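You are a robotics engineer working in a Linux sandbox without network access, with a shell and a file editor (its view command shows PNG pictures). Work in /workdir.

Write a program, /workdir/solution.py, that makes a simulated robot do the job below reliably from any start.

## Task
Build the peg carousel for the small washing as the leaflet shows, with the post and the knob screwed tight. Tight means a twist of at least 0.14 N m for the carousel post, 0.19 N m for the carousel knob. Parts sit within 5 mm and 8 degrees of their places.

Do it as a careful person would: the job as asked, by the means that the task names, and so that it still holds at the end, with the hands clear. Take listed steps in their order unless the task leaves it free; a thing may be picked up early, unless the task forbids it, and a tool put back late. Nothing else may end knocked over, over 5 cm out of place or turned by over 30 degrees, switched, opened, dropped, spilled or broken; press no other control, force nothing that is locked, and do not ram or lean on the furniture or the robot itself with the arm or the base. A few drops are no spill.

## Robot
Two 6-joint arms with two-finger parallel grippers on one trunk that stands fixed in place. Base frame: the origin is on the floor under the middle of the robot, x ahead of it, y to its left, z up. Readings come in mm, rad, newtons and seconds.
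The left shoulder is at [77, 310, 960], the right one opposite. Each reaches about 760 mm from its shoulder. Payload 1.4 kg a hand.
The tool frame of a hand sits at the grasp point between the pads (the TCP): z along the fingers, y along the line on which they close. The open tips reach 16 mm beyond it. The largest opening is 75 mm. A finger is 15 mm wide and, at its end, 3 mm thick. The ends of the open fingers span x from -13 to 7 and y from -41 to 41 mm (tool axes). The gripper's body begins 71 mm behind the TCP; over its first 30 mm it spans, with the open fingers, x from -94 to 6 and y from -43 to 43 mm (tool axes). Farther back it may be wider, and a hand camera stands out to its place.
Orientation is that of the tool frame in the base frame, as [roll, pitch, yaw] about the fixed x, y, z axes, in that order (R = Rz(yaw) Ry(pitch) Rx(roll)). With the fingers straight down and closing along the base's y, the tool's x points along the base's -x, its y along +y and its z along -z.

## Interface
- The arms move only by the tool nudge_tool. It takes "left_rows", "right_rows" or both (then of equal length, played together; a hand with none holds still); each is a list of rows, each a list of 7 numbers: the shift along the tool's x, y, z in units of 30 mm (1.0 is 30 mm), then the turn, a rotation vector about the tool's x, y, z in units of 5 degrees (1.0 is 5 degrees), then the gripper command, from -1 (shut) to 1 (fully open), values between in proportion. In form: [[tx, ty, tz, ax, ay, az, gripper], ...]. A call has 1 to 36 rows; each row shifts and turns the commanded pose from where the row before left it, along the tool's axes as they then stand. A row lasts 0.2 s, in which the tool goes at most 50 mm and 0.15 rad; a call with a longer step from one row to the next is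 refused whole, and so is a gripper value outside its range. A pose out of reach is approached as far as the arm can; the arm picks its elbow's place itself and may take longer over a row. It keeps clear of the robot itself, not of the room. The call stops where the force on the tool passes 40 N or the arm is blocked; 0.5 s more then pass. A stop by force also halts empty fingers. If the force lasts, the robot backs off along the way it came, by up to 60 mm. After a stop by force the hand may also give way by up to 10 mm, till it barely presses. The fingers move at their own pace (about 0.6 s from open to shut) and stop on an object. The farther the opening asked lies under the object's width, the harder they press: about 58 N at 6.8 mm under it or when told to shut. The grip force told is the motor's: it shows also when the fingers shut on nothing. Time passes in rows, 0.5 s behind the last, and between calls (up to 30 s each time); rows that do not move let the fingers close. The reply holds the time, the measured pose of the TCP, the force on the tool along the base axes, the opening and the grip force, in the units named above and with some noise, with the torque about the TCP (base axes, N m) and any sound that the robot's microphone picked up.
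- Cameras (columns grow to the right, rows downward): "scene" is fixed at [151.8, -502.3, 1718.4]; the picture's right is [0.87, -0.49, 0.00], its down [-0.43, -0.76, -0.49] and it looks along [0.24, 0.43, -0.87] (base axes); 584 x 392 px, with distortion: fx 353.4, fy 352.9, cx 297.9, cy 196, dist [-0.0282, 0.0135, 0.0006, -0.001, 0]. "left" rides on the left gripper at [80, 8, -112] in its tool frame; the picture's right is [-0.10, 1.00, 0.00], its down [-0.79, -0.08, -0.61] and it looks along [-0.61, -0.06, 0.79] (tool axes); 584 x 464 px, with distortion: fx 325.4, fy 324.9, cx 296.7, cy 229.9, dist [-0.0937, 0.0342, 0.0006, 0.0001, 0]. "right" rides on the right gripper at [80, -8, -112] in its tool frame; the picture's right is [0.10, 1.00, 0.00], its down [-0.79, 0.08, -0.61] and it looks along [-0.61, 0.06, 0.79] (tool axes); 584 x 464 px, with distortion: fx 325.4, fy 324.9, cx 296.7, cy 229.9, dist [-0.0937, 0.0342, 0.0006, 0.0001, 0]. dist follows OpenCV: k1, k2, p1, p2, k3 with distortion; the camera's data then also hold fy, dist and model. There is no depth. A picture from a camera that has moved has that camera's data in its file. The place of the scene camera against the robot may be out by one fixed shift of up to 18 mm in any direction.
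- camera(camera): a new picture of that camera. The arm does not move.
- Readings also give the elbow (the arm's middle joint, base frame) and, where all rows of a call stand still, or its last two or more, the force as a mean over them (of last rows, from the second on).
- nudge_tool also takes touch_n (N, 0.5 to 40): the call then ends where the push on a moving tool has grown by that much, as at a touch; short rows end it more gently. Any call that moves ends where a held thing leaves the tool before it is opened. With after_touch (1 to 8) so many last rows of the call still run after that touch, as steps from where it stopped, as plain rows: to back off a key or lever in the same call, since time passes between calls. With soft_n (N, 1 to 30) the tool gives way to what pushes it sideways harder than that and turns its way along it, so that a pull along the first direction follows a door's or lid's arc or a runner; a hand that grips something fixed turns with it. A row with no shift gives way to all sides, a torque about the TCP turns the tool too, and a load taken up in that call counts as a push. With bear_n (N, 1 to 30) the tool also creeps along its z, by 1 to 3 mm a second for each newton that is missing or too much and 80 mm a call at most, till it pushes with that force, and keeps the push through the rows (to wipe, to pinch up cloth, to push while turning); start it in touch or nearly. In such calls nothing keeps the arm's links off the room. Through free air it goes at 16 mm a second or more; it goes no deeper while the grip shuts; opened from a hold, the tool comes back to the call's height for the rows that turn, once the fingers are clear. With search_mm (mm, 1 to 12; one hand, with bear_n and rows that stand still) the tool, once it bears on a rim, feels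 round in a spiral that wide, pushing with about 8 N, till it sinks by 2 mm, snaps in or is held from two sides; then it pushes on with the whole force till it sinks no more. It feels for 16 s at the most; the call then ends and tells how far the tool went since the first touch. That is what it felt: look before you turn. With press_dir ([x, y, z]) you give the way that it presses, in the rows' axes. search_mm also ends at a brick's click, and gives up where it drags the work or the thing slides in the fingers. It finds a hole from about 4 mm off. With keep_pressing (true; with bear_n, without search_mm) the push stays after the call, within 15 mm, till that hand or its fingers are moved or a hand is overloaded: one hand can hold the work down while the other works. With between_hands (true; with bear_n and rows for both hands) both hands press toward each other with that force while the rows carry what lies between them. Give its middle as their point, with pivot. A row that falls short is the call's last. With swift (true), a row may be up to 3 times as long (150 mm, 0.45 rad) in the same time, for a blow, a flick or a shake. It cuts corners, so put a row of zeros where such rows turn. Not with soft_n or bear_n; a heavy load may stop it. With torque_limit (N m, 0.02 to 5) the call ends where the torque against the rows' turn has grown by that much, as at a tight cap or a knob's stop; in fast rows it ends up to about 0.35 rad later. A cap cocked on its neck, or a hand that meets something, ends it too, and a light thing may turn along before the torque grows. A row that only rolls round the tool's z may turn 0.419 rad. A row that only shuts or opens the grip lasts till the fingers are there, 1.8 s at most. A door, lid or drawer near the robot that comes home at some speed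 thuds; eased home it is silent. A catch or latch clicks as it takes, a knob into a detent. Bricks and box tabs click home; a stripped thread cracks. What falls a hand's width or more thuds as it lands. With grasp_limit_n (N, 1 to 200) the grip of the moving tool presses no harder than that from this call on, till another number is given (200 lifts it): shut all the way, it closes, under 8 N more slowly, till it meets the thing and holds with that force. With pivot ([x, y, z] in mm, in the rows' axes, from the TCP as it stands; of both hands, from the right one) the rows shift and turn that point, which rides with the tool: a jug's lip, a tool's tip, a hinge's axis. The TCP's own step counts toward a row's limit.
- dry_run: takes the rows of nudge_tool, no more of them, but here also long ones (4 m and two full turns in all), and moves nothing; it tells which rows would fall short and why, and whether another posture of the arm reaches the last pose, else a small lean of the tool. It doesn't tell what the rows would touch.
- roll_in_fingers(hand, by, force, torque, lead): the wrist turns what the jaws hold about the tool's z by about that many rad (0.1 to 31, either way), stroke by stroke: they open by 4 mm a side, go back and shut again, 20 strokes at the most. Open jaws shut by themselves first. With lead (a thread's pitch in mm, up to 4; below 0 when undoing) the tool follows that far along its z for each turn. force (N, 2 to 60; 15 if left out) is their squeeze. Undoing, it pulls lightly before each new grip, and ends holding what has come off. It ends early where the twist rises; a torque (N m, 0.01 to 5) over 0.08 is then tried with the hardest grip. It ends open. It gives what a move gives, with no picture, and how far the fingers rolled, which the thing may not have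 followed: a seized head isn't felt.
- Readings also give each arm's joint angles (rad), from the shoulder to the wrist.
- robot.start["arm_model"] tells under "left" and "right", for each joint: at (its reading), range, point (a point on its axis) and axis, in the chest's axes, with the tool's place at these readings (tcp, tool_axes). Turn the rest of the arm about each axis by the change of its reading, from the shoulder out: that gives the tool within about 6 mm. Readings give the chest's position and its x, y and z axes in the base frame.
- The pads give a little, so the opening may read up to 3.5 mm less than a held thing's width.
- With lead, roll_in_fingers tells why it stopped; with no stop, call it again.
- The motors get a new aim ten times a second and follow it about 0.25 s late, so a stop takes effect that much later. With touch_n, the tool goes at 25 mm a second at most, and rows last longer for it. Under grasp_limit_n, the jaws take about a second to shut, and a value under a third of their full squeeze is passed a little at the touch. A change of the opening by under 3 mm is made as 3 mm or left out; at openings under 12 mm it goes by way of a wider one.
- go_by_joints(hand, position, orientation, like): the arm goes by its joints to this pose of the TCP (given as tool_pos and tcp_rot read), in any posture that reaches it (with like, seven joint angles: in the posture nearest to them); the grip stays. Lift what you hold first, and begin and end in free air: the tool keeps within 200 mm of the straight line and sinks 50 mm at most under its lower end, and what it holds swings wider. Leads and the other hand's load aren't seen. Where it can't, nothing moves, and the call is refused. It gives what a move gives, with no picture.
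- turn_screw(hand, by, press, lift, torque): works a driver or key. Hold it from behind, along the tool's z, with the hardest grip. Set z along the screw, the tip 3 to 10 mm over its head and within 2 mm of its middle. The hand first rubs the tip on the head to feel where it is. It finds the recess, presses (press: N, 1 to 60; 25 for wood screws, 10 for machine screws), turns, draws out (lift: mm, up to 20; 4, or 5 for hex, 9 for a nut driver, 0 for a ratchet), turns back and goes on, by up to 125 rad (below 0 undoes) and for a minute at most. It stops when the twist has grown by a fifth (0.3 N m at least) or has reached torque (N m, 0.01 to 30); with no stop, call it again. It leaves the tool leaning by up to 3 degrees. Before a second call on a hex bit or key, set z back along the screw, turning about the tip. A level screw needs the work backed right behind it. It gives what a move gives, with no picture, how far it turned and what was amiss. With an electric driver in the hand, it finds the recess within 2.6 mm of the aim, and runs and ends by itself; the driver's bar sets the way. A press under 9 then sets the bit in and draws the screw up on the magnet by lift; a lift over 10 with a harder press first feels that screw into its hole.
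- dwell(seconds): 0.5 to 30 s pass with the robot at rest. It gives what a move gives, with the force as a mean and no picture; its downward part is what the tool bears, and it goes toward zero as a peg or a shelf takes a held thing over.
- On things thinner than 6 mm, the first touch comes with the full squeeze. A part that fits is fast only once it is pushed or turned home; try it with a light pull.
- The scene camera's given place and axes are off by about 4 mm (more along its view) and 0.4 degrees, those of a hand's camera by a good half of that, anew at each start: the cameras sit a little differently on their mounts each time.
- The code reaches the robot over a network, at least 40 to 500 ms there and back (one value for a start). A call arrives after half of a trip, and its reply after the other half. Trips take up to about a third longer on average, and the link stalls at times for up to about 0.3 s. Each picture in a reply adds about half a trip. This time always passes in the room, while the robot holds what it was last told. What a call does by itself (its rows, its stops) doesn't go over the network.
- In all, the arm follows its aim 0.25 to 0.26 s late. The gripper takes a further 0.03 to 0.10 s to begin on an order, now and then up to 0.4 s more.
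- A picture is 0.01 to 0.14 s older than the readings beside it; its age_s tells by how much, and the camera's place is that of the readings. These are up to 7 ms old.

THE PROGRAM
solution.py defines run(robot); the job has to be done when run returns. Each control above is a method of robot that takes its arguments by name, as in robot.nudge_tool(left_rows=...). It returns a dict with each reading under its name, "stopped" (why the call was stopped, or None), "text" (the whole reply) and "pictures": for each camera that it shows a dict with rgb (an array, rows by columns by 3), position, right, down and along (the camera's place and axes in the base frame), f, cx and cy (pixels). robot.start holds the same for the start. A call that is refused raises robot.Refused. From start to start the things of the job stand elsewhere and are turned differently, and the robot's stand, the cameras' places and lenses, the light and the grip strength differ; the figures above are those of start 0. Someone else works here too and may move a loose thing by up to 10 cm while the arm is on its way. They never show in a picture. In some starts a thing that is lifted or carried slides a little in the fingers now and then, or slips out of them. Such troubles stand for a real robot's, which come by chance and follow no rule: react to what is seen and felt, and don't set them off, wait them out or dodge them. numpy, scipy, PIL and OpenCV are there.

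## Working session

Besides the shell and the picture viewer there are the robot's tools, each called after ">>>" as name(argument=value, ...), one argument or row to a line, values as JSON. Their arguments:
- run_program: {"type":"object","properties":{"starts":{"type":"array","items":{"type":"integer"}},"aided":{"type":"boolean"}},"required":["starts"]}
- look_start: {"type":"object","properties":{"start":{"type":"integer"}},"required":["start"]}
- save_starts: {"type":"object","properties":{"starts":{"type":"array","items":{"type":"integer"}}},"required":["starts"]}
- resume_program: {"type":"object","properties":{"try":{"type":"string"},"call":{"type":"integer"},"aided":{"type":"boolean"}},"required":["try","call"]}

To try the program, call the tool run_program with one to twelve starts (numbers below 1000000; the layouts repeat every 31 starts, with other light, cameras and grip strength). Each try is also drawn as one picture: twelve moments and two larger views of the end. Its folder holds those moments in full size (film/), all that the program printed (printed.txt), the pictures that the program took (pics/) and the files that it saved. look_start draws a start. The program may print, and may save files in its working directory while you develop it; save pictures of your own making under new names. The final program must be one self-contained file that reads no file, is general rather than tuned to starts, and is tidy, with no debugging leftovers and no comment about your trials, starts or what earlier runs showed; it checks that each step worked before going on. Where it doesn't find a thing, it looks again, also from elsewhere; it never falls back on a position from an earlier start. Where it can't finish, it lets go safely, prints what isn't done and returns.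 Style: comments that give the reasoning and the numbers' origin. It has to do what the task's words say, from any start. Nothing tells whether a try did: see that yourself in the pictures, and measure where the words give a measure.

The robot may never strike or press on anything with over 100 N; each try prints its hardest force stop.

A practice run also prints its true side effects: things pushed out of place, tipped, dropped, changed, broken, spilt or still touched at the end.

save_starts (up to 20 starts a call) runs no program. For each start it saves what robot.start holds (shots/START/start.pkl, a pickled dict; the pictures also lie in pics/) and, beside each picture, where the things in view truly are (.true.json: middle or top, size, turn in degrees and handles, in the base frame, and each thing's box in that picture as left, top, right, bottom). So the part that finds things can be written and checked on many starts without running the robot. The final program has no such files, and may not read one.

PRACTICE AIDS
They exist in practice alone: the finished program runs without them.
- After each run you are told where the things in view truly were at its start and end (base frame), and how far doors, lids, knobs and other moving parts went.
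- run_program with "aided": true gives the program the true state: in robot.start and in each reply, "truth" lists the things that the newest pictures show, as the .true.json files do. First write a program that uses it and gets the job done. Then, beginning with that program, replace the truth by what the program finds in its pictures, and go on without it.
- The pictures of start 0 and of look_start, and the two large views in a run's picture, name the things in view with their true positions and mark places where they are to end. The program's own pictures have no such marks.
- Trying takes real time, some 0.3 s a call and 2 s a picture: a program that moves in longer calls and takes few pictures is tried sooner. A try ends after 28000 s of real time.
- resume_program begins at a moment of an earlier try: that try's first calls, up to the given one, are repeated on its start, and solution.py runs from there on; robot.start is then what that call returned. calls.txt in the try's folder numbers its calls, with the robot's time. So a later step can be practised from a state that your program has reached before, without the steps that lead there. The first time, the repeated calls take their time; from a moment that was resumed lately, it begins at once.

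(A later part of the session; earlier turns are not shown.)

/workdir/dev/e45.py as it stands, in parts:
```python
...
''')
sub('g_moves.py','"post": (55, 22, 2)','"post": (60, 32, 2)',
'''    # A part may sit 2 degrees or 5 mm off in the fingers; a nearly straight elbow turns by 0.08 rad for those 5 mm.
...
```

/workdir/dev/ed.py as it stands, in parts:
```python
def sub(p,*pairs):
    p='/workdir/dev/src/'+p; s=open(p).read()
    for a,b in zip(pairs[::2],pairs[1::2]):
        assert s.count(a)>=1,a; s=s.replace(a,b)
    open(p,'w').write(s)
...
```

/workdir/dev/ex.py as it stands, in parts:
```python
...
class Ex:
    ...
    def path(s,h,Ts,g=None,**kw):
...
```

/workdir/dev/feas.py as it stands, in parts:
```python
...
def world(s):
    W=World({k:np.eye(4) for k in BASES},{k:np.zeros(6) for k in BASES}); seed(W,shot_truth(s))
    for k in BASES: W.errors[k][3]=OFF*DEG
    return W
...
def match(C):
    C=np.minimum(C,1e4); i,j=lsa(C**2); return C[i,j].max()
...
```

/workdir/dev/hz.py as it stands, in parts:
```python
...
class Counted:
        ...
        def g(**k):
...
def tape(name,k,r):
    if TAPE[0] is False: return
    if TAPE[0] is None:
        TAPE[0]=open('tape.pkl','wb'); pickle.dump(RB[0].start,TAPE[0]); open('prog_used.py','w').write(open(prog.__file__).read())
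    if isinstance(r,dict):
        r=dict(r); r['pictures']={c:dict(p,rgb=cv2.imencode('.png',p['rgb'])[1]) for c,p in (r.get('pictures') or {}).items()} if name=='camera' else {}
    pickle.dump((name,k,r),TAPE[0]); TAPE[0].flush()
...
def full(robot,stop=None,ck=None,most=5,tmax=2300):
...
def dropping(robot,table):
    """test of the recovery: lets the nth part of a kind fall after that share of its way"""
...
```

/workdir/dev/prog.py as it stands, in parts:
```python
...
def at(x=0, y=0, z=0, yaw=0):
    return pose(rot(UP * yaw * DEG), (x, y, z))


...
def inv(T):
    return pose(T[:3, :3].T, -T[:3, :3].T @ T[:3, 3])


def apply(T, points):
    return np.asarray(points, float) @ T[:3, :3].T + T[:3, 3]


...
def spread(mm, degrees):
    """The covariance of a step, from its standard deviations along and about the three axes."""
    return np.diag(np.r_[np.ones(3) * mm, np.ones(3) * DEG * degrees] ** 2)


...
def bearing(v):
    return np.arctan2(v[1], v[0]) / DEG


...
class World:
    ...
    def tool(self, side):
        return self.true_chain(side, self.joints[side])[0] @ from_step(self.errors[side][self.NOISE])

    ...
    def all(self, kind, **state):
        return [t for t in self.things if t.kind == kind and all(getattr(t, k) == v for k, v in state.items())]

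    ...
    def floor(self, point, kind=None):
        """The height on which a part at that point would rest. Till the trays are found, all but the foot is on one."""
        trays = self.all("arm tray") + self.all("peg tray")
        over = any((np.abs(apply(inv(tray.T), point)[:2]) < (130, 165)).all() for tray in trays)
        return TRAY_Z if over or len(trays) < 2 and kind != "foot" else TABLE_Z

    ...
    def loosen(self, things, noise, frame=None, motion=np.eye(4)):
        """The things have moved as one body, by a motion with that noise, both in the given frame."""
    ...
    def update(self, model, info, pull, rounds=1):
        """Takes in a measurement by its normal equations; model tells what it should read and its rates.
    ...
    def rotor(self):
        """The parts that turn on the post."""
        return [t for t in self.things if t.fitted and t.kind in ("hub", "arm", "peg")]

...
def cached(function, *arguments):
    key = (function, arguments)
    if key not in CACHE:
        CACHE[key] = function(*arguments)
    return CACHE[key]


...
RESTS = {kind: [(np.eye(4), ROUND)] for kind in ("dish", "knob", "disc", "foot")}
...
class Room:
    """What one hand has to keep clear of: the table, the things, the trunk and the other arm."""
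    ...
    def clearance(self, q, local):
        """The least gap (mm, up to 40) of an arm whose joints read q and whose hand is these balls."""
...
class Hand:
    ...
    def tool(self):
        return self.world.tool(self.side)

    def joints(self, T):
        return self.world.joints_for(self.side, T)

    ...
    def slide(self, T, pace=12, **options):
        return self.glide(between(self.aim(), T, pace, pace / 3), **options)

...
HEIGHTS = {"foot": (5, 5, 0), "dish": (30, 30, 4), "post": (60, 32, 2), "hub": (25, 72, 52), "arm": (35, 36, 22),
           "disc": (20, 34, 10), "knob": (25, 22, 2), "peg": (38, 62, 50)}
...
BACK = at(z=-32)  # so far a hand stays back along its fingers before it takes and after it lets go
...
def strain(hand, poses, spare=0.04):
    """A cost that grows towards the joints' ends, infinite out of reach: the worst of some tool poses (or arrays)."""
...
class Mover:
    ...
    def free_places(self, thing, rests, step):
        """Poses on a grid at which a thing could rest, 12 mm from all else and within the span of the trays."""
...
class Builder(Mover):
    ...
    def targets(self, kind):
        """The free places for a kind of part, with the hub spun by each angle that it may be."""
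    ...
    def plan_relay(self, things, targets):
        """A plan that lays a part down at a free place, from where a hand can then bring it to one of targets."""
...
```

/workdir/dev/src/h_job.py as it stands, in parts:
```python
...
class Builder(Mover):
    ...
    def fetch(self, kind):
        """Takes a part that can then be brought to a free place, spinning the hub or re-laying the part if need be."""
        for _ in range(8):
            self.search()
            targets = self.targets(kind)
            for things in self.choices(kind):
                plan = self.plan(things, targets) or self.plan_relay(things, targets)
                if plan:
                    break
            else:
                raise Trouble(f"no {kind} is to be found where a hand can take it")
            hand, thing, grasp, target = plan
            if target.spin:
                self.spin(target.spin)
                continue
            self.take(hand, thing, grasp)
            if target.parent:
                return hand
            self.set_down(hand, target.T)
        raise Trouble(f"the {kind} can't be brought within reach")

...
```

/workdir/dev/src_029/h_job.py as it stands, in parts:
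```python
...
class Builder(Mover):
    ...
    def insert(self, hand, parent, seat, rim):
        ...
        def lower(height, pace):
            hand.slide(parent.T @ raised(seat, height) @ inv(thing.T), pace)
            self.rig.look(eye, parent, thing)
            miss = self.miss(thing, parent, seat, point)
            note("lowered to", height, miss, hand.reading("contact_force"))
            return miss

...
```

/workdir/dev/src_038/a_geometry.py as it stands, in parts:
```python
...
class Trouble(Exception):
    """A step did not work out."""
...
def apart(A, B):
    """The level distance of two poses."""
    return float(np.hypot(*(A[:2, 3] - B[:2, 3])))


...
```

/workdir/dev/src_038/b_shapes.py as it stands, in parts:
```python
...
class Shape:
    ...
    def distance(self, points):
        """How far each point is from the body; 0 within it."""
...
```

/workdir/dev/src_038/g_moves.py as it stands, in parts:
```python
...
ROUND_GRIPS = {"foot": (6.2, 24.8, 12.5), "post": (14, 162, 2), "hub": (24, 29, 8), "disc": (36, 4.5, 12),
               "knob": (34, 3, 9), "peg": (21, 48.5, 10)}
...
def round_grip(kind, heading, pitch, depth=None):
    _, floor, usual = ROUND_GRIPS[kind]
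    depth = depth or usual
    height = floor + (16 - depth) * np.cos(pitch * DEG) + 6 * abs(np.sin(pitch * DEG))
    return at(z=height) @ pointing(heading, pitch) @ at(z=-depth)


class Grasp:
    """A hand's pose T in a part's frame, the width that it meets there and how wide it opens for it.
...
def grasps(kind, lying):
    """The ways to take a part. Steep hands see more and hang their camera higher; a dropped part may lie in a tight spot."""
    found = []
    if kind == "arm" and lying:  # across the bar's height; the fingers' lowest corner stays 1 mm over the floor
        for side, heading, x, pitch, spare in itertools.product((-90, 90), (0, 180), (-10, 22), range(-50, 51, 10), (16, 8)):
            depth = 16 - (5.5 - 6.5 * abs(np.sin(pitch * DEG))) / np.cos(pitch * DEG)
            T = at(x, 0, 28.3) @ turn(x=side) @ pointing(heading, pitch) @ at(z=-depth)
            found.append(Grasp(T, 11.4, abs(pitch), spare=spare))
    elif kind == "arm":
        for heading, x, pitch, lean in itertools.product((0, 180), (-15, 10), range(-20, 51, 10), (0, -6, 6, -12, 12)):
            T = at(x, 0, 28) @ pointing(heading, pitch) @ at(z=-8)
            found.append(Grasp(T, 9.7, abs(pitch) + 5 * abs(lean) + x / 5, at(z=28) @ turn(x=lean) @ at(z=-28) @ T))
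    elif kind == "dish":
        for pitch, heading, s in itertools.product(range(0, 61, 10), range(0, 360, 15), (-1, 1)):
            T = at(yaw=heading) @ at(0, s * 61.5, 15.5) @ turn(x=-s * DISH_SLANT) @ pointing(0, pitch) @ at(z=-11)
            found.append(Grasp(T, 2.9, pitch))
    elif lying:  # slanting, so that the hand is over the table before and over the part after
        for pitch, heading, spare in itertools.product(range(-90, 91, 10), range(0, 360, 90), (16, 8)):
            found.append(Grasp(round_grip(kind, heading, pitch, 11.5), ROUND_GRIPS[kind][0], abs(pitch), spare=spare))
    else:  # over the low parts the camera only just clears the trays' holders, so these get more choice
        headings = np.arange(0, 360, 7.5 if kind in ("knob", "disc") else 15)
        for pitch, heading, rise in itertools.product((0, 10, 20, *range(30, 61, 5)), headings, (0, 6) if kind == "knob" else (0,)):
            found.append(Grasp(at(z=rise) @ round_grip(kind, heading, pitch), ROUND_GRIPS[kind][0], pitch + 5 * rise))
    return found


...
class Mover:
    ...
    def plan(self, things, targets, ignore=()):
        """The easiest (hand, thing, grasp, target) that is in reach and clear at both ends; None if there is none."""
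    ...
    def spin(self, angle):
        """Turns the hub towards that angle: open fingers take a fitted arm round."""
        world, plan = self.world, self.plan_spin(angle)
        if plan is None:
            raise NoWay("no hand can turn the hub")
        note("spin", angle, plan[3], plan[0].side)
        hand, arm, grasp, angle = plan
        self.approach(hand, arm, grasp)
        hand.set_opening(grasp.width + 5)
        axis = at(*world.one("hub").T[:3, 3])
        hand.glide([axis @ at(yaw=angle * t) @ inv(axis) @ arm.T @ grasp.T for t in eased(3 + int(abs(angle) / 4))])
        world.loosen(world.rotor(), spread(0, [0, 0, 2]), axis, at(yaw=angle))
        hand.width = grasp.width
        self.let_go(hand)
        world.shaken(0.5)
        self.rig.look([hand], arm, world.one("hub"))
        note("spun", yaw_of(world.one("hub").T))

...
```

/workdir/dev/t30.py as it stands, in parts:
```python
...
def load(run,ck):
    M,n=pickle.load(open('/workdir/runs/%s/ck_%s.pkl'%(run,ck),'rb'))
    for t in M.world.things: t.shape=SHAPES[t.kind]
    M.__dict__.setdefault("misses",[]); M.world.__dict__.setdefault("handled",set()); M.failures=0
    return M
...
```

```bash
cd /workdir/dev; export OMP_NUM_THREADS=1; cat > t43.py <<'E'
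import pickle,glob,os,sys
import numpy as np
def last(d):
    c='/tmp/last_%s.pkl'%os.path.basename(d)
    if os.path.exists(c): return pickle.load(open(c,'rb'))
    f=open(d+'/tape.pkl','rb'); pickle.load(f); out=[]
    try:
        while True:
            n,k,r=pickle.load(f)
            if n=='camera' and r.get('truth'): out=(out+[r['truth']])[-4:]
    except EOFError: pass
    pickle.dump(out,open(c,'wb')); return out
for d in sorted(glob.glob('/workdir/runs/%s*'%sys.argv[1])):
    if not os.path.exists(d+'/tape.pkl'): continue
    T=max(last(d)[::-1],key=lambda T:sum(t['name'] in('carousel arm','carousel hub','hanging peg') for t in T))
    hub=[t for t in T if t['name']=='carousel hub']
    if not hub: continue
    hub=hub[0]; c=np.array(hub['centre'][:2]); out=[]
    for t in T:
        if t['name'] in('carousel arm','hanging peg') and t['centre'][2]>900:
            v=np.array(t['centre'][:2])-c; a=np.degrees(np.arctan2(v[1],v[0])); r=np.linalg.norm(v)
            out.append((t['name'][-3:],r,(a-hub['yaw']+15)%30-15,(t['yaw']-hub['yaw']+15)%30-15,t['tilt'],t['centre'][2]))
    print(os.path.basename(d),'hub',hub['centre'],hub['yaw'],hub['tilt'])
    for k in('arm','peg'): print('   ',k,' '.join('r%.1f s%+.1f y%+.0f t%.0f z%.0f |'%(r,r*np.radians(a),y,ti,z) for n,r,a,y,ti,z in out if n==k))
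E
python3 t43.py 039
```

```text
039_start124 hub [382.0, 170.0, 953.0] -71.0 0
    arm r87.1 s-2.4 y-1 t1 z949 | r87.3 s-1.5 y+0 t1 z949 | r86.4 s-1.8 y-1 t1 z949 | r87.1 s-1.1 y+0 t1 z949 | r86.5 s+0.5 y+0 t1 z949 | r86.3 s-1.2 y-1 t1 z949 |
    peg r140.7 s-3.0 y+0 t1 z947 | r138.2 s-1.0 y+0 t1 z947 | r139.4 s-3.4 y+0 t1 z947 | r139.4 s+0.6 y+1 t1 z947 | r140.2 s-3.3 y-1 t1 z947 | r139.6 s-0.5 y+1 t1 z947 |
039_start125 hub [410.0, 193.0, 953.0] -93.0 0
    arm r86.8 s+0.3 y+1 t1 z949 | r86.4 s+2.0 y+3 t1 z950 | r86.8 s+0.3 y+1 t1 z949 | r86.1 s+1.5 y+2 t1 z949 | r87.1 s+0.6 y+1 t1 z949 | r86.8 s+0.7 y+1 t1 z949 |
    peg r139.3 s+2.2 y+1 t1 z947 | r139.1 s+3.3 y+1 t1 z947 | r139.1 s+1.3 y-1 t1 z947 | r139.3 s+2.2 y+1 t1 z947 | r139.1 s+2.1 y-3 t1 z947 | r139.2 s+4.3 y+3 t1 z947 |
039_start126 hub [492.0, 289.0, 953.0] -168.0 0
    arm r86.4 s+0.3 y+1 t1 z949 | r87.1 s-0.4 y+0 t1 z949 | r86.9 s-0.1 y+0 t1 z949 | r85.7 s-0.8 y+0 t1 z949 | r87.0 s-2.2 y-2 t1 z949 | r85.7 s-1.6 y-1 t1 z949 |
    peg r138.9 s-0.9 y+0 t1 z947 | r139.3 s+1.1 y+0 t1 z947 | r139.5 s-0.5 y+0 t1 z947 | r138.8 s-3.3 y-1 t1 z947 | r139.8 s-3.0 y-1 t1 z947 | r138.7 s+1.6 y+0 t1 z947 |
039_start127 hub [395.0, 157.0, 953.0] 130.0 0
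    arm r86.7 s+2.0 y+2 t1 z949 | r86.6 s+1.7 y+2 t1 z949 | r85.8 s+1.1 y+1 t1 z949 | r86.0 s+0.5 y+1 t1 z949 | r85.8 s-2.9 y-3 t1 z949 | r86.6 s+0.5 y+1 t1 z949 |
    peg r139.0 s-7.2 y-3 t1 z947 | r140.4 s+3.2 y+6 t1 z947 | r137.9 s+1.2 y+0 t1 z947 | r139.7 s+1.6 y+1 t1 z947 | r139.7 s+1.6 y+1 t1 z947 | r140.0 s+4.8 y+2 t1 z947 |
039_start129 hub [385.0, 137.0, 953.0] -61.0 0
    arm r86.0 s-0.5 y+0 t1 z949 | r87.2 s-1.5 y-1 t1 z949 | r87.0 s+1.5 y+1 t1 z949 | r86.6 s-0.5 y+1 t1 z949 | r87.0 s+0.9 y+1 t1 z949 | r86.8 s-0.1 y+0 t1 z949 |
    peg r139.2 s-0.5 y+0 t1 z947 | r139.0 s-0.6 y-1 t1 z947 | r140.5 s-2.4 y+0 t1 z947 | r139.0 s+2.4 y+1 t1 z948 | r139.4 s+0.9 y+2 t1 z947 | r139.9 s+0.1 y+0 t1 z947 |
039_start132 hub [424.0, 343.0, 953.0] -152.0 0
    arm r86.1 s-1.0 y+0 t3 z948 | r86.4 s+0.5 y+0 t3 z948 | r87.1 s+0.2 y+0 t3 z948 | r86.3 s-0.3 y+0 t3 z948 | r87.1 s+0.0 y+0 t3 z948 | r86.8 s-0.8 y+0 t3 z948 |
    peg 
039_start138 hub [392.0, 276.0, 953.0] 50.0 0
    arm r86.0 s-0.5 y+0 t1 z949 | r87.5 s+1.6 y+1 t1 z949 | r86.5 s-1.0 y-1 t1 z949 | r86.1 s+1.7 y+1 t1 z949 | r86.2 s+2.7 y+2 t1 z949 | r86.8 s+3.1 y+3 t1 z949 |
    peg r140.7 s+1.9 y+1 t1 z947 | r139.1 s+4.7 y+2 t1 z947 | r138.7 s-3.0 y-1 t1 z947 | r140.1 s-1.0 y+0 t1 z947 | r138.7 s+2.8 y+1 t1 z947 | r139.2 s+6.2 y+1 t1 z947 |
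039_start139 hub [335.0, 130.0, 953.0] -65.0 0
    arm r87.4 s-0.4 y+0 t1 z950 | r86.8 s-0.8 y-1 t1 z949 | r86.6 s-1.6 y-2 t1 z949 | r86.8 s-0.2 y+0 t1 z949 | r86.2 s+1.5 y+2 t1 z949 | r85.9 s-0.3 y+1 t1 z949 |
    peg r140.1 s-2.4 y-2 t1 z947 | r138.2 s+0.6 y+2 t1 z947 | r139.4 s-3.7 y-2 t1 z948 | r139.3 s+3.1 y+1 t1 z947 | r139.3 s-0.1 y+0 t1 z946 |
039_start151 hub [367.0, 286.0, 953.0] 35.0 0
    arm r86.3 s-0.5 y+0 t1 z949 | r86.3 s-0.6 y+0 t1 z949 | r86.8 s+0.8 y+0 t1 z949 | r86.5 s-2.0 y-1 t1 z949 | r86.3 s-0.5 y+0 t1 z949 | r86.4 s+1.7 y+1 t1 z949 |
    peg r138.7 s+0.7 y+0 t1 z947 | r138.8 s+2.9 y+0 t1 z947 | r138.1 s-1.5 y+0 t1 z947 | r138.5 s-0.1 y+0 t1 z947 | r139.4 s-1.2 y+0 t1 z947 | r138.4 s-2.9 y-1 t1 z948 |
039_start152 hub [440.0, 269.0, 953.0] 178.0 0
    arm r86.1 s+0.0 y+0 t1 z949 | r87.1 s+0.2 y+1 t1 z949 | r86.0 s-1.7 y-1 t1 z949 | r87.1 s-1.0 y+0 t1 z949 | r87.2 s+0.1 y+1 t1 z949 | r85.9 s-0.4 y-1 t1 z949 |
    peg r139.1 s-1.1 y-2 t1 z947 | r140.2 s-2.1 y+0 t1 z947 | r139.5 s-2.5 y-1 t1 z947 | r139.6 s+1.2 y+0 t1 z947 | r140.1 s+1.4 y+1 t1 z947 | r139.5 s-1.7 y-1 t1 z947 |
039_start153 hub [414.0, 193.0, 953.0] 89.0 0
    arm r87.2 s-1.5 y-1 t1 z949 | r86.0 s+1.5 y+1 t1 z949 | r86.4 s-1.0 y+0 t1 z949 | r87.1 s-2.5 y-2 t1 z949 | r86.6 s-0.5 y+0 t1 z949 | r86.3 s-1.8 y-1 t1 z949 |
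    peg r139.6 s-1.3 y-1 t1 z947 | r139.0 s+1.4 y+0 t1 z947 | r140.2 s-4.6 y-2 t1 z947 | r139.0 s-4.0 y-1 t1 z947 | r139.2 s-0.5 y+0 t1 z947 | r138.7 s-1.4 y-1 t1 z947 |
039_start154 hub [472.0, 210.0, 953.0] 153.0 0
    arm r86.8 s-0.3 y+0 t1 z949 | r87.2 s+0.7 y+1 t1 z949 | r87.1 s+0.4 y+1 t1 z949 | r86.1 s-3.4 y-4 t1 z949 | r85.9 s+1.1 y+0 t1 z949 | r86.1 s+0.5 y+0 t1 z949 |
    peg r140.1 s+0.9 y+0 t1 z947 | r139.5 s+1.5 y+0 t1 z947 | r140.2 s+0.7 y+0 t1 z947 | r140.3 s+1.7 y+1 t1 z947 | r138.9 s-6.7 y-4 t1 z948 | r140.4 s+2.0 y+1 t1 z947 |
```

```bash
cd /workdir/dev; export OMP_NUM_THREADS=1; cat > t44.py <<'E'
import pickle,glob,os,sys,re
import numpy as np
d=glob.glob('/workdir/runs/%s*'%sys.argv[1])[0]
marks={int(re.match(r'\[(\d+)',l)[1]):l.split('] ',1)[1].strip()[:40] for l in open(d+'/log.txt') if re.match(r'\[\d+ \d+s\] (=====|spin |spun|TROUBLE)',l)}
f=open(d+'/tape.pkl','rb'); pickle.load(f); i=0; last=None; unwrap=None
try:
    while True:
        n,k,r=pickle.load(f); i+=1
        if i in marks: print(i,marks[i])
        if n=='camera' and r.get('truth'):
            T=r['truth']; hub=[t for t in T if t['name']=='carousel hub']
            if not hub: continue
            hub=hub[0]; arms=[t for t in T if t['name']=='carousel arm' and 940<t['centre'][2]<952 and np.linalg.norm(np.subtract(t['centre'],hub['centre']))<90]
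            o={int(round(((t['yaw']-hub['yaw'])%360)/30))%12:(t['yaw']-hub['yaw']+15)%30-15 for t in arms}
            if last is None: last={}
            if any(abs(o[k]-last.get(k,99))>1.5 for k in o):
                last.update(o); print('     ',i,hub['yaw'],' '.join('%d:%+.0f'%(k,last[k]) for k in sorted(last)))
except EOFError: pass
E
python3 t44.py 039_start127 | tail -42; python3 t44.py 039_start154 | tail -32;  python3 t44.py 039_start138 | tail -32
```

```text
38 ===== fitting the dish
87 ===== fitting the post
143 ===== tightening the post
216 ===== fitting the hub
263 ===== fitting the arm
      306 -59.0 8:-1
310 spin -20 -20.0 left
323 spun 42.57
      363 -76.0 4:-1 8:+0
367 ===== fitting the arm
      410 -77.0 4:+0 8:+0 10:+0
414 ===== fitting the arm
      456 -75.0 4:+0 6:-2 8:+0 10:+0
      459 -75.0 4:+0 6:+0 8:+0 10:+0
460 ===== fitting the arm
      498 -75.0 2:+0 4:+0 6:+0 8:+0 10:+0
502 spin -110 -110.0 left
515 spun -60.78
518 TROUBLE the arm isn't where it was
521 ===== fitting the arm
      562 178.0 0:+2 2:+0 4:+0 6:+0 8:+0 10:+0
      565 178.0 0:+0 2:+0 4:+0 6:+0 8:+0 10:+0
566 ===== fitting the disc
615 ===== fitting the knob
660 ===== tightening the knob
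778 ===== fitting the peg
793 TROUBLE the peg sits turned in the finge
796 ===== fitting the peg
829 ===== fitting the peg
843 TROUBLE the peg sits turned in the finge
846 ===== fitting the peg
883 ===== fitting the peg
898 TROUBLE the peg sits turned in the finge
901 ===== fitting the peg
905 TROUBLE the peg sits turned in the finge
908 spin -40 -40.0 right
922 spun -111.07
      922 130.0 0:+1 2:-4 4:+0 6:+0 8:+1 10:+1
959 ===== fitting the peg
1006 ===== fitting the peg
1049 ===== fitting the peg
1094 ===== the last look
336 spun 93.43
      380 -27.0 2:+0 8:+0
384 ===== fitting the arm
      424 -26.0 2:+0 6:-2 8:+0
      427 -26.0 2:+0 6:+0 8:+0
428 spin 60 60.0 left
441 spun 150.57
      483 31.0 2:+0 4:-1 6:+0 8:+0
487 spin 120 120.0 left
500 spun -91.05
      538 149.0 0:+0 2:+0 4:+0 6:+0 8:+0
542 spin 60 60.0 left
555 spun -34.27
      593 -155.0 0:+0 2:+0 4:+0 6:+0 8:+0 10:+1
597 ===== fitting the disc
641 ===== fitting the knob
683 ===== tightening the knob
803 ===== fitting the peg
848 ===== fitting the peg
891 ===== fitting the peg
944 ===== fitting the peg
987 ===== fitting the peg
1031 ===== fitting the peg
      1075 -174.0 0:+0 2:+0 4:+0 6:+2 8:+0 10:+0
1238 TROUBLE the peg doesn't go in
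      1238 -173.0 0:+0 2:+0 4:+0 6:+0 8:+0 10:+0
1241 spin -20 -20.0 right
1255 spin -20 -20.0 right
      1255 171.0 0:+0 2:-4 4:+0 6:-1 8:+0 10:+0
1267 spun -92.11
      1305 153.0 0:+0 2:-4 4:+1 6:+1 8:+0 10:+0
1309 ===== the last look
81 ===== fitting the post
141 ===== tightening the post
216 ===== fitting the hub
271 ===== fitting the arm
      310 -44.0 8:+0
314 ===== fitting the arm
      352 -43.0 6:-1 8:+0
356 spin -60 -60.0 left
369 spun 19.32
      407 -100.0 6:+0 8:+0 10:-1
411 spin -70 -70.0 left
424 spun -47.58
      466 -168.0 0:+1 6:+0 8:+0 10:+0
470 spin -70 -70.0 left
483 spun -116.29
      548 125.0 0:+0 2:+1 6:+0 8:+0 10:+0
552 spin -60 -60.0 left
565 spun -172.75
      654 66.0 0:+0 2:+0 4:+1 6:+0 8:+0 10:+0
658 ===== fitting the disc
702 ===== fitting the knob
744 ===== tightening the knob
862 ===== fitting the peg
      862 50.0 0:+1 2:+1 4:+3 6:+1 8:+0 10:-2
877 TROUBLE the peg slipped out of the finge
882 ===== fitting the peg
962 ===== fitting the peg
1004 ===== fitting the peg
1051 ===== fitting the peg
1102 ===== fitting the peg
1145 ===== fitting the peg
1188 ===== the last look
```

```bash
cd /workdir/dev; export OMP_NUM_THREADS=1; python3 - <<'E'
from ed import *
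sub('g_moves.py','''        world.loosen(world.rotor(), spread(0, [0, 0, 2]), axis, at(yaw=angle))
''','''        if world.all("knob", fitted=True):  # the clamp keeps the arm 4 degrees aside; the way back includes the fingers' slack
            hand.slide(axis @ at(yaw=5.5) @ inv(axis) @ hand.tool(), 3)
        world.loosen(world.rotor(), spread(0, [0, 0, 2]), axis, at(yaw=angle))
''')
E
python3 build.py; grep -n "post" src/b_shapes.py; cat > t45.py <<'E'
from t30 import *
import multiprocessing as mp
prog.note=lambda *a:None
def one(a):
    run,ck,kind,seed=a
    M=load(run,ck); W=M.world; rng=np.random.default_rng(seed); th=W.all(kind,fitted=False)[0]
    rests=[at(yaw=y)@r for r,_ in RESTS[kind][int(sys.argv[3]):] for y in range(0,360,20)]
    home=th.T[:2,3]; foot=W.one('foot').T[:2,3]
    for _ in range(5000):
        p=home+rng.uniform(0,0.6)*(foot-home)+rng.normal(size=2)*45; r=rests[rng.integers(len(rests))]
        T=at(*p,W.floor(np.r_[p,0]))@at(*-apply(r,th.shape.middle)[:2])@r
        pts=apply(T,th.shape.skin); pts[:,2]=np.maximum(pts[:,2],T[2,3]-r[2,3]+2)
        if all(t.shape.distance(apply(inv(t.T),pts)).min()>0.5 for t in W.things if t is not th): break
    th.T=T; t0=time.time(); tg=M.targets(kind); pl=M.plan([th],tg); rl=None if pl else M.plan_relay([th],tg)
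    return '%s %s %s yaw %.0f -> %s (%.0fs)'%(run[4:],kind,apply(T,th.shape.middle).round(),bearing(T[:3,2] if kind!='arm' else T[:3,0]),'direct %s %s'%(pl[0].side,pl[2].cost) if pl else 'relay' if rl else 'NONE',time.time()-t0)
if __name__=='__main__':
    runs=['039_start%d'%n for n in (124,125,126,127,129,138,139,151,152,153,154)]
    with mp.Pool(2) as p:
        for s in p.imap(one,[(r,sys.argv[2],sys.argv[1],i*7+k) for i,r in enumerate(runs) for k in range(int(sys.argv[4]))]): print(s,flush=True)
E
timeout 550 python3 t45.py post 01 1 2
```

```text
176:    post = Shape("pale").turned([(0, 0), (11, 0), (11, 11.5), (11, 150), (7, 150), (7, 200.6), (5.5, 202), (3.8, 202),
204:    kit = {"foot": foot.cored((30, 18), (60, 18)), "dish": dish.cored((30, 2), (48, 2)), "post": post.cored([(0, 0, 10), (0, 0, 195)]),
start124 post [489.   5. 766.] yaw 0 -> NONE (3s)
start124 post [ 561. -182.  772.] yaw -100 -> NONE (6s)
start125 post [ 475. -167.  772.] yaw 160 -> NONE (6s)
start125 post [ 650. -188.  766.] yaw -100 -> NONE (2s)
start126 post [522. -51. 772.] yaw 80 -> direct left 40 (0s)
start126 post [444. 105. 766.] yaw 0 -> NONE (1s)
start127 post [532.  37. 766.] yaw 180 -> direct left 50 (0s)
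start127 post [452.   6. 766.] yaw -20 -> NONE (1s)
start129 post [ 491. -187.  772.] yaw -60 -> relay (1s)
start129 post [ 663. -166.  766.] yaw 80 -> NONE (3s)
start138 post [521. -24. 772.] yaw 180 -> direct left 50 (0s)
start138 post [590. -24. 772.] yaw -100 -> direct right 60 (1s)
start139 post [427.  28. 766.] yaw -120 -> direct right 70 (1s)
start139 post [480.  22. 766.] yaw 40 -> relay (2s)
start151 post [541. 148. 766.] yaw 180 -> direct left 50 (0s)
start151 post [531. -31. 772.] yaw 140 -> NONE (4s)
start152 post [424. -76. 772.] yaw 40 -> NONE (3s)
start152 post [456. 126. 766.] yaw 160 -> direct left 50 (0s)
start153 post [475.  66. 766.] yaw 0 -> NONE (1s)
start153 post [ 545. -140.  772.] yaw 20 -> NONE (1s)
start154 post [ 479. -142.  772.] yaw 0 -> NONE (1s)
start154 post [ 505. -113.  772.] yaw 80 -> direct left 40 (0s)
```

```bash
cd /workdir/dev; export OMP_NUM_THREADS=1; cat > t46.py <<'E'
from t30 import *
import multiprocessing as mp
prog.note=lambda *a:None
def place(run,ck,kind,seed,first):
    M=load(run,ck); W=M.world; rng=np.random.default_rng(seed); th=W.all(kind,fitted=False)[0]
    rests=[at(yaw=y)@r for r,_ in RESTS[kind][first:] for y in range(0,360,20)]
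    home=th.T[:2,3]; foot=W.one('foot').T[:2,3]
    for _ in range(5000):
        p=home+rng.uniform(0,0.6)*(foot-home)+rng.normal(size=2)*45; r=rests[rng.integers(len(rests))]
        T=at(*p,W.floor(np.r_[p,0]))@at(*-apply(r,th.shape.middle)[:2])@r
        pts=apply(T,th.shape.skin); pts[:,2]=np.maximum(pts[:,2],T[2,3]-r[2,3]+2)
        if all(t.shape.distance(apply(inv(t.T),pts)).min()>0.5 for t in W.things if t is not th): break
    th.T=T; return M,th
def one(a):
    run,ck,kind,seed=a; M,th=place(*a,int(sys.argv[3])); W=M.world; T=th.T
    tg=M.targets(kind); pl=M.plan([th],tg); rl=None if pl else M.plan_relay([th],tg)
    s='%s %s %s yaw %.0f -> %s'%(run[4:],kind,apply(T,th.shape.middle).round(),bearing(T[:3,2] if kind!='arm' else T[:3,0]),'direct' if pl else 'relay' if rl else 'NONE')
    if not pl and not rl:
        for h in M.hands.values():
            ways=cached(grasps,kind,True); P=T@np.array([g.first for g in ways]); c=strain(h,(P,P@BACK,at(z=HEIGHTS[kind][0])@P)); R=Room(h,[th],())
            gaps=[min(R.clearance(h.joints(Q),cached(hand_balls,round(g.opening))) for Q in (T@g.first,T@g.first@BACK)) for g,k in zip(ways,c) if k<np.inf]
            s+=' | %s reach %d clear %d best %.1f'%(h.side,len(gaps),sum(g>.5 for g in gaps),max(gaps,default=-99))
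        rest=at(z=-W.floor(T[:3,3]))@at(*-T[:2,3])@T
        s+=' ghosts %d'%len(list(M.free_places(th,[at(yaw=a)@rest for a in range(0,360,30)],45)))
    return s
if __name__=='__main__':
    runs=['039_start%d'%n for n in (124,125,126,127,129,138,139,151,152,153,154)]; n=0
    with mp.Pool(2) as p:
        for s in p.imap(one,[(r,sys.argv[2],sys.argv[1],i*7+k) for i,r in enumerate(runs) for k in range(int(sys.argv[4]))]):
            n+='NONE' not in s
            if 'NONE' in s: print(s,flush=True)
    print(n,'of',len(runs)*int(sys.argv[4]))
E
timeout 550 python3 t46.py post 01 1 2; sed -n 170,255p src/b_shapes.py
```

```text
start124 post [489.   5. 766.] yaw 0 -> NONE | left reach 2 clear 0 best -37.0 | right reach 4 clear 0 best -39.0 ghosts 144
start124 post [ 561. -182.  772.] yaw -100 -> NONE | left reach 0 clear 0 best -99.0 | right reach 32 clear 0 best 0.0 ghosts 127
start125 post [ 475. -167.  772.] yaw 160 -> NONE | left reach 30 clear 0 best -3.9 | right reach 18 clear 0 best -2.5 ghosts 54
start125 post [ 650. -188.  766.] yaw -100 -> NONE | left reach 0 clear 0 best -99.0 | right reach 6 clear 0 best -37.0 ghosts 51
start126 post [444. 105. 766.] yaw 0 -> NONE | left reach 0 clear 0 best -99.0 | right reach 6 clear 0 best -39.0 ghosts 33
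start127 post [452.   6. 766.] yaw -20 -> NONE | left reach 0 clear 0 best -99.0 | right reach 4 clear 0 best -39.7 ghosts 78
start129 post [ 663. -166.  766.] yaw 80 -> NONE | left reach 18 clear 0 best -37.0 | right reach 10 clear 0 best -39.1 ghosts 42
start151 post [531. -31. 772.] yaw 140 -> NONE | left reach 20 clear 0 best -2.5 | right reach 30 clear 0 best -2.5 ghosts 75
start152 post [424. -76. 772.] yaw 40 -> NONE | left reach 4 clear 0 best -31.1 | right reach 0 clear 0 best -99.0 ghosts 93
start153 post [475.  66. 766.] yaw 0 -> NONE | left reach 0 clear 0 best -99.0 | right reach 6 clear 0 best -39.1 ghosts 37
start153 post [ 545. -140.  772.] yaw 20 -> NONE | left reach 6 clear 0 best -45.0 | right reach 0 clear 0 best -99.0 ghosts 32
start154 post [ 479. -142.  772.] yaw 0 -> NONE | left reach 4 clear 0 best -37.2 | right reach 0 clear 0 best -99.0 ghosts 42
10 of 22


def make_shapes():
    foot = Shape("pale", 3.5).turned(
        [(0, 0), (75, 0), (75, 16), (71, 20), (8.5, 20), (8.5, 23.7), (3.1, 23.7), (3.1, 32), (0, 32)], faint=(1,))
    dish = Shape("teal", 3.5).turned([(10, 0), (56, 0), (66, 22), (62.9, 22), (53.9, 3.9), (10, 3.9), (10, 0)], (6,))
    post = Shape("pale").turned([(0, 0), (11, 0), (11, 11.5), (11, 150), (7, 150), (7, 200.6), (5.5, 202), (3.8, 202),
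                                 (3.8, 209), (3, 210), (0, 210)], faint=(4, 6, 7, 8))
    hub = Shape("pale").turned([(7.5, 0), (44, 0), (44, 4), (12, 4), (12, 47.8), (7.5, 47.8), (7.5, 0)], (0, 3, 6))
    for T in SOCKETS:
        hub.socket(T, 16.1, 11.1, 2.65, 4, 25.9, lower_edges=False)
    arm = Shape("teal").box(-63, -48.5, -4.85, 4.85, 0, 34).box(-63, 42.5, -4.85, 4.85, 22.6, 34)
    arm.socket(at(EYE_X), 14.6, 11.6, 2.95, 20.4, 34).rect(-63, 42.5, 9.7, 34, sides=(0, 2, 3))
    arm.rect(-48.5, 42.5, 9.7, 22.6, sides=(0, 2)).rect(-63, -48.5, 9.7, 0)
    arm.uprights([-63], 9.7, 0, 34).uprights([-48.5], 9.7, 0, 22.6)
    disc = Shape("pale").turned([(12.7, 0), (41, 0), (41, 3), (18, 3), (18, 13.8), (12.7, 13.8), (12.7, 0)], (6,))
    knob = Shape("teal", 2).turned([(0, 0), (17, 0), (17, 17), (12.1, 21.7), (0, 21.7)])
    peg = Shape("yellow", 2).turned([(0, 50), (10.5, 50), (10.5, 61), (8, 64), (0, 64)], faint=(2,))
    peg.box(-4.5, 4.5, -4.9, 4.9, 0, 50).box(-6.5, 6.5, -4.9, 4.9, 3, 50).uprights((-6.5, 6.5), 9.8, 4, 48).rect(-4.5, 4.5, 9.8, 0)
    for y in (-4.9, 4.9):  # the wide faces show the round spring and the gap over it
        spring = [(2.8 * np.sin(a), y, 27 + 2.8 * np.cos(a)) for a in np.linspace(0.6, 5.7, 5)]
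        for a, b in [*itertools.pairwise(spring), ((1, y, 31), (2.1, y, 46)), ((-1, y, 31), (-2.1, y, 46))]:
            peg.line(a, b)
    peg_tray, arm_tray = Shape(None, 3), Shape(None, 3)
    for tray in (peg_tray, arm_tray):
        for s in (-1, 1):
            tray.box(*sorted((s * 127, s * 134)), -169, 169, -6, 10).box(-134, 134, *sorted((s * 162, s * 169)), -6, 10)
        tray.box(-134, 134, -169, 169, -6, -1)
    for T in PEG_HOLDERS:
        peg_tray.socket(T, 15.2, 11.8, 2.7, 0, 23.8)
    peg_tray.socket(POST_HOLDER, 24.1, 24.1, 2.55, 0, 40)
    for T in ARM_RESTS:
        T = T @ at(EYE_X)
        arm_tray.box(-10, 10, -9.8, 9.8, 0, 20.4, T).rect(-10, 10, 19.6, 20.4, T).uprights((-10, 10), 19.6, 0, 20, T)
    kit = {"foot": foot.cored((30, 18), (60, 18)), "dish": dish.cored((30, 2), (48, 2)), "post": post.cored([(0, 0, 10), (0, 0, 195)]),
           "hub": hub.cored((10, 44), (18, 2)), "arm": arm.cored([(-55, 0, 28), (40, 0, 28)], [(-55, 0, 5), (-55, 0, 20)]),
           "disc": disc.cored((30, 2)), "knob": knob.cored((8, 13)), "peg": peg.cored((7, 52), [(-4, 0, 4), (-4, 0, 44)], [(4, 0, 4), (4, 0, 44)]),
           "peg tray": peg_tray, "arm tray": arm_tray,
           "leaflet": Shape().box(0, 10, -250, 250, 0, 330, turn(y=15)).rect(0, 10, 500, 0)}
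    return {kind: shape.finished() for kind, shape in kit.items()}


SHAPES = make_shapes()
SLEEVE = Shape().box(-9, 9, -9, 9, -1, 24)  # stands for a peg's holder before the tray is found

# A finger's cross-sections as the cameras show them: z, x from, x to and thickness, in tool axes.
FINGER = [(16, -7, 6, 3.5), (0, -20, 6.5, 6), (-12, -32, 7, 7.8), (-30, -55, 7.6, 14), (-47, -100, 8.2, 20.5),
          (-64, -102, 10, 26)]


def hand_outline(opening):
    """The gripper, a little enlarged, as that which hides things from its own camera."""
    hand = Shape().box(-100, 13, -opening / 2 - 31, opening / 2 + 31, -135, -60)
    for s, (a, b) in itertools.product((-1, 1), zip(FINGER, FINGER[1:])):
        hand.hull([(x, s * (opening / 2 + y), z) for z, x0, x1, thick in (a, b) for x in (x0, x1) for y in (0, thick)], 1.2)
    return hand


def finger_edges(opening):
    """The fingers' straight edges; where they show tells how the camera sits on the hand."""
    fingers = Shape(None, 2.2)
    for s in (-1, 1):
        for a, b in (((6, 3.5, 14), (6.3, 7.3, -9)), ((7.1, 9.05, -17), (8.1, 20.4, -47)), ((6, 0, 15.7), (6, 3, 15.7)),
                     ((-9.7, 0.4, 12), (-29.9, 1.5, -8)), ((5.4, 0.4, 12), (8.3, 1.5, -40))):
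            fingers.line(*[(x, s * (opening / 2 + y), z) for x, y, z in (a, b)])
    return fingers


def hand_balls(opening):
    """Balls (x, y, z, radius) that cover the fingers, the gripper's body and the camera on its stalk."""
    balls = []
    table = np.array(FINGER)[::-1]
    for z in (16, 12, 8, 4, 0, -5, -10, -16, -23, -30, -38, -47, -56, -64):
        x0, x1, thick = (np.interp(z, table[:, 0], table[:, k]) for k in (1, 2, 3))
        for x, y, s in itertools.product(np.linspace(x0, x1, 2 + int((x1 - x0) / (6 - z / 7))), (0, thick), (-1, 1)):
            balls.append((x, s * (opening / 2 + y), z, 0))
    balls = [(x, y, z, max(0, -z / 12)) for x, y, z, _ in balls]  # farther from the tips, more room is left
    balls += [(x, y, z, 15) for x in range(-84, 1, 21) for y in (-33, -11, 11, 33) for z in (-72, -90)]
    balls += [(-44, 0, z, 38) for z in (-105, -135, -165)] + [(x, 0, -114, 15) for x in (-5, 10, 25, 40, 55)]
    return np.array(balls + [(84, 0, -117, 29)])


def link_balls(points, axes):
    """Balls that cover the forearm and the wrist with its yaw motor, in the base frame."""
    forearm = [(*p, 45) for p in np.linspace(points[2], points[3], 6)]
    return np.array(forearm + [(*(points[4] + axes[4] * out), 36) for out in (45, 72)])
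```

```bash
cd /workdir/dev; export OMP_NUM_THREADS=1; python3 - <<'E'
from ed import *
sub('g_moves.py','''    elif lying:  # slanting, so that the hand is over the table before and over the part after
        for pitch, heading, spare in itertools.product(range(-90, 91, 10), range(0, 360, 90), (16, 8)):
            found.append(Grasp(round_grip(kind, heading, pitch, 11.5), ROUND_GRIPS[kind][0], abs(pitch), spare=spare))
''','''    elif lying:  # slanting, so that the hand is over the table before and over the part after; the other ways re-lay it
        spots = [(0, ROUND_GRIPS[kind][0])] + [(50, 22), (115, 22)] * (kind == "post")  # mm lower, and the width there
        for (down, width), pitch, heading, lean, spare in itertools.product(
                spots, range(-120, 121, 10), range(0, 360, 90), (0, -12, 12), (16, 8)):
            if abs(pitch) >= 60 or not down:
                T = at(z=-down) @ round_grip(kind, heading + lean, pitch, 11.5)
                found.append(Grasp(T, width, abs(pitch) + 2 * abs(lean) + down, spare=spare))
''')
E
python3 build.py; timeout 550 python3 t46.py post 01 1 2
```

```text
start126 post [444. 105. 766.] yaw 0 -> NONE | left reach 104 clear 0 best 0.0 | right reach 84 clear 0 best 0.0 ghosts 33
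21 of 22
```

```bash
cd /workdir/dev; export OMP_NUM_THREADS=1; time timeout 280 python3 t46.py peg 14 1 3; time timeout 280 python3 t46.py arm 06 4 3
```

```text
start124 peg [419.  46. 765.] yaw 40 -> NONE | left reach 82 clear 2 best 1.1 | right reach 24 clear 0 best -7.9 ghosts 709
start125 peg [408.  78. 765.] yaw 180 -> NONE | left reach 76 clear 2 best 2.1 | right reach 82 clear 2 best 2.1 ghosts 613
start127 peg [412. -75. 771.] yaw 60 -> NONE | left reach 98 clear 0 best 0.0 | right reach 40 clear 0 best 0.0 ghosts 633
start129 peg [ 369. -112.  771.] yaw 180 -> NONE | left reach 82 clear 0 best 0.0 | right reach 72 clear 0 best 0.0 ghosts 576
start129 peg [ 413. -150.  771.] yaw 100 -> NONE | left reach 100 clear 0 best -0.4 | right reach 100 clear 0 best -0.3 ghosts 567
start138 peg [426. 143. 765.] yaw -80 -> NONE | left reach 62 clear 0 best -1.6 | right reach 108 clear 0 best -6.3 ghosts 676
start139 peg [ 396. -159.  771.] yaw -40 -> NONE | left reach 22 clear 0 best 0.0 | right reach 86 clear 0 best 0.0 ghosts 626
start151 peg [413. 180. 765.] yaw 160 -> NONE | left reach 64 clear 4 best 5.8 | right reach 82 clear 0 best -17.6 ghosts 637
start151 peg [395. 177. 765.] yaw -140 -> NONE | left reach 130 clear 0 best -2.1 | right reach 86 clear 0 best -7.7 ghosts 637
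start154 peg [420.  91. 765.] yaw 40 -> NONE | left reach 82 clear 0 best 0.0 | right reach 24 clear 0 best -9.9 ghosts 587
23 of 33
start124 arm [514. 448. 768.] yaw 0 -> NONE | left reach 22 clear 0 best 0.5 | right reach 0 clear 0 best -99.0 ghosts 251
start129 arm [441. 206. 762.] yaw 160 -> NONE | left reach 28 clear 0 best -0.5 | right reach 0 clear 0 best -99.0 ghosts 154
start138 arm [589. 592. 768.] yaw -20 -> NONE | left reach 6 clear 0 best -1.9 | right reach 0 clear 0 best -99.0 ghosts 232
start151 arm [609. 481. 768.] yaw 120 -> NONE | left reach 0 clear 0 best -99.0 | right reach 0 clear 0 best -99.0 ghosts 230
start151 arm [539. 562. 768.] yaw 20 -> NONE | left reach 16 clear 0 best -0.8 | right reach 0 clear 0 best -99.0 ghosts 226
start154 arm [489. 518. 768.] yaw -120 -> NONE | left reach 22 clear 0 best -0.5 | right reach 0 clear 0 best -99.0 ghosts 153
27 of 33
real	2m26.727s
user	4m17.463s
sys	0m23.573s

real	0m35.582s
user	1m3.050s
sys	0m4.023s
```

```bash
cd /workdir/dev; diff -r src src_038; cmp ../solution.py final_038.py && echo same
```

```text
diff -r src/d_world.py src_038/d_world.py
302,303c302
<             noises = [spread([7, 7, 0], [0, 0, 7])] + [spread(4, 2)] * (thing.kind in KIT)  # a tray stays flat on the table
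<             return [Freedom([thing], noise, at(*thing.T[:3, 3])) for noise in noises]
---
>             return [Freedom([thing], noise, at(*thing.T[:3, 3])) for noise in (spread([7, 7, 0], [0, 0, 7]), spread(4, 2))]
diff -r src/g_moves.py src_038/g_moves.py
59,65c59,61
<     elif lying:  # slanting, so that the hand is over the table before and over the part after; the other ways re-lay it
<         spots = [(0, ROUND_GRIPS[kind][0])] + [(50, 22), (115, 22)] * (kind == "post")  # mm lower, and the width there
<         for (down, width), pitch, heading, lean, spare in itertools.product(
<                 spots, range(-120, 121, 10), range(0, 360, 90), (0, -12, 12), (16, 8)):
<             if abs(pitch) >= 60 or not down:
<                 T = at(z=-down) @ round_grip(kind, heading + lean, pitch, 11.5)
<                 found.append(Grasp(T, width, abs(pitch) + 2 * abs(lean) + down, spare=spare))
---
>     elif lying:  # slanting, so that the hand is over the table before and over the part after
>         for pitch, heading, spare in itertools.product(range(-90, 91, 10), range(0, 360, 90), (16, 8)):
>             found.append(Grasp(round_grip(kind, heading, pitch, 11.5), ROUND_GRIPS[kind][0], abs(pitch), spare=spare))
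358,359d353
<         if world.all("knob", fitted=True):  # the clamp keeps the arm 4 degrees aside; the way back includes the fingers' slack
<             hand.slide(axis @ at(yaw=5.5) @ inv(axis) @ hand.tool(), 3)
diff -r src/h_job.py src_038/h_job.py
365c365
<                 return strain(hand, (T, raised(T, 12), raised(T, -10)), 0.065) < np.inf and room.clearance(hand.joints(T), local) > 0.5
---
>                 return strain(hand, (T, raised(T, 12), raised(T, -10))) < np.inf and room.clearance(hand.joints(T), local) > 0.5
410,411c410,411
<                 # The foot turns along at about 0.1 N m, or twice that with all parts on it; each mm of pressing (2 N) adds 0.03.
<                 press = min((5 if kind == "post" else 1) + 0.7 * len(twists), 10) if snug else 2.5 if kind == "post" else 0.5
---
>                 # The bare foot turns along at about 0.1 N m; each mm of pressing (2 N) adds some 0.03 N m to that.
>                 press = (min(5 + 0.7 * len(twists), 10) if snug else 2.5) if kind == "post" else 0.5
same
```

```bash
cd /workdir/dev; export OMP_NUM_THREADS=1; python3 - <<'E'
from ed import *
sub('g_moves.py','''        spots = [(0, ROUND_GRIPS[kind][0])] + [(50, 22), (115, 22)] * (kind == "post")  # mm lower, and the width there
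''','''        spots = {"post": ((0, 14), (50, 22), (115, 22)), "peg": ((0, 21), (22, 11.4))}[kind]  # mm lower, and the width there
''')
E
python3 build.py; grep -n "def lies" -A2 src/d_world.py; time timeout 400 python3 t46.py peg 14 1 2
cat > /workdir/solution.py <<'E'
import sys; sys.path.insert(0,'/workdir/dev')
from hz import *
def run(robot):
    dropping(robot,{5:[('post',1,0.1),('hub',1,0.3)],10:[('post',1,0.25),('hub',1,0.15)],17:[('post',1,0.45),('hub',1,0.1)],25:[('post',1,0.18),('hub',1,0.45)]})
    full(robot,stop='arm',most=6,tmax=1300)
E
```

```text
28:    def lies(self):
29-        return tilt_of(self.T) > 45
30-
start124 peg [419.  46. 765.] yaw 40 -> NONE | left reach 160 clear 6 best 1.5 | right reach 54 clear 0 best -2.0 ghosts 709
start138 peg [426. 143. 765.] yaw -80 -> NONE | left reach 130 clear 0 best -1.6 | right reach 136 clear 0 best -6.3 ghosts 676
start151 peg [413. 180. 765.] yaw 160 -> NONE | left reach 98 clear 6 best 5.8 | right reach 120 clear 0 best -17.6 ghosts 637
19 of 22
real	1m34.888s
user	2m19.474s
sys	0m14.706s
```

```bash
cd /workdir/dev; export OMP_NUM_THREADS=1; grep -n "def apart" -A3 src/a_geometry.py; python3 - <<'E'
from ed import *
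sub('g_moves.py','''        spots = {"post": ((0, 14), (50, 22), (115, 22)), "peg": ((0, 21), (22, 11.4))}[kind]  # mm lower, and the width there
''','''        lower = {"post": [(50, 22), (115, 22)], "peg": [(22, 11.4)]}  # mm under the usual grip, and the width there
        spots = [(0, ROUND_GRIPS[kind][0])] + lower.get(kind, [])
''')
sub('h_job.py','''            else:
                raise Trouble(f"no {kind} is to be found where a hand can take it")
''','''            else:
                arms, loose = self.world.all("arm", fitted=True), self.world.all(kind, fitted=False)
                if any(apart(arm.T, thing.T) < 130 for arm in arms for thing in loose):
                    self.spin(-20)  # an arm may hang in the hand's way
                raise Trouble(f"no {kind} is to be found where a hand can take it")
''')
E
python3 build.py
```

```text
121:def apart(A, B):
122-    """The level distance of two poses."""
123-    return float(np.hypot(*(A[:2, 3] - B[:2, 3])))
124-
```

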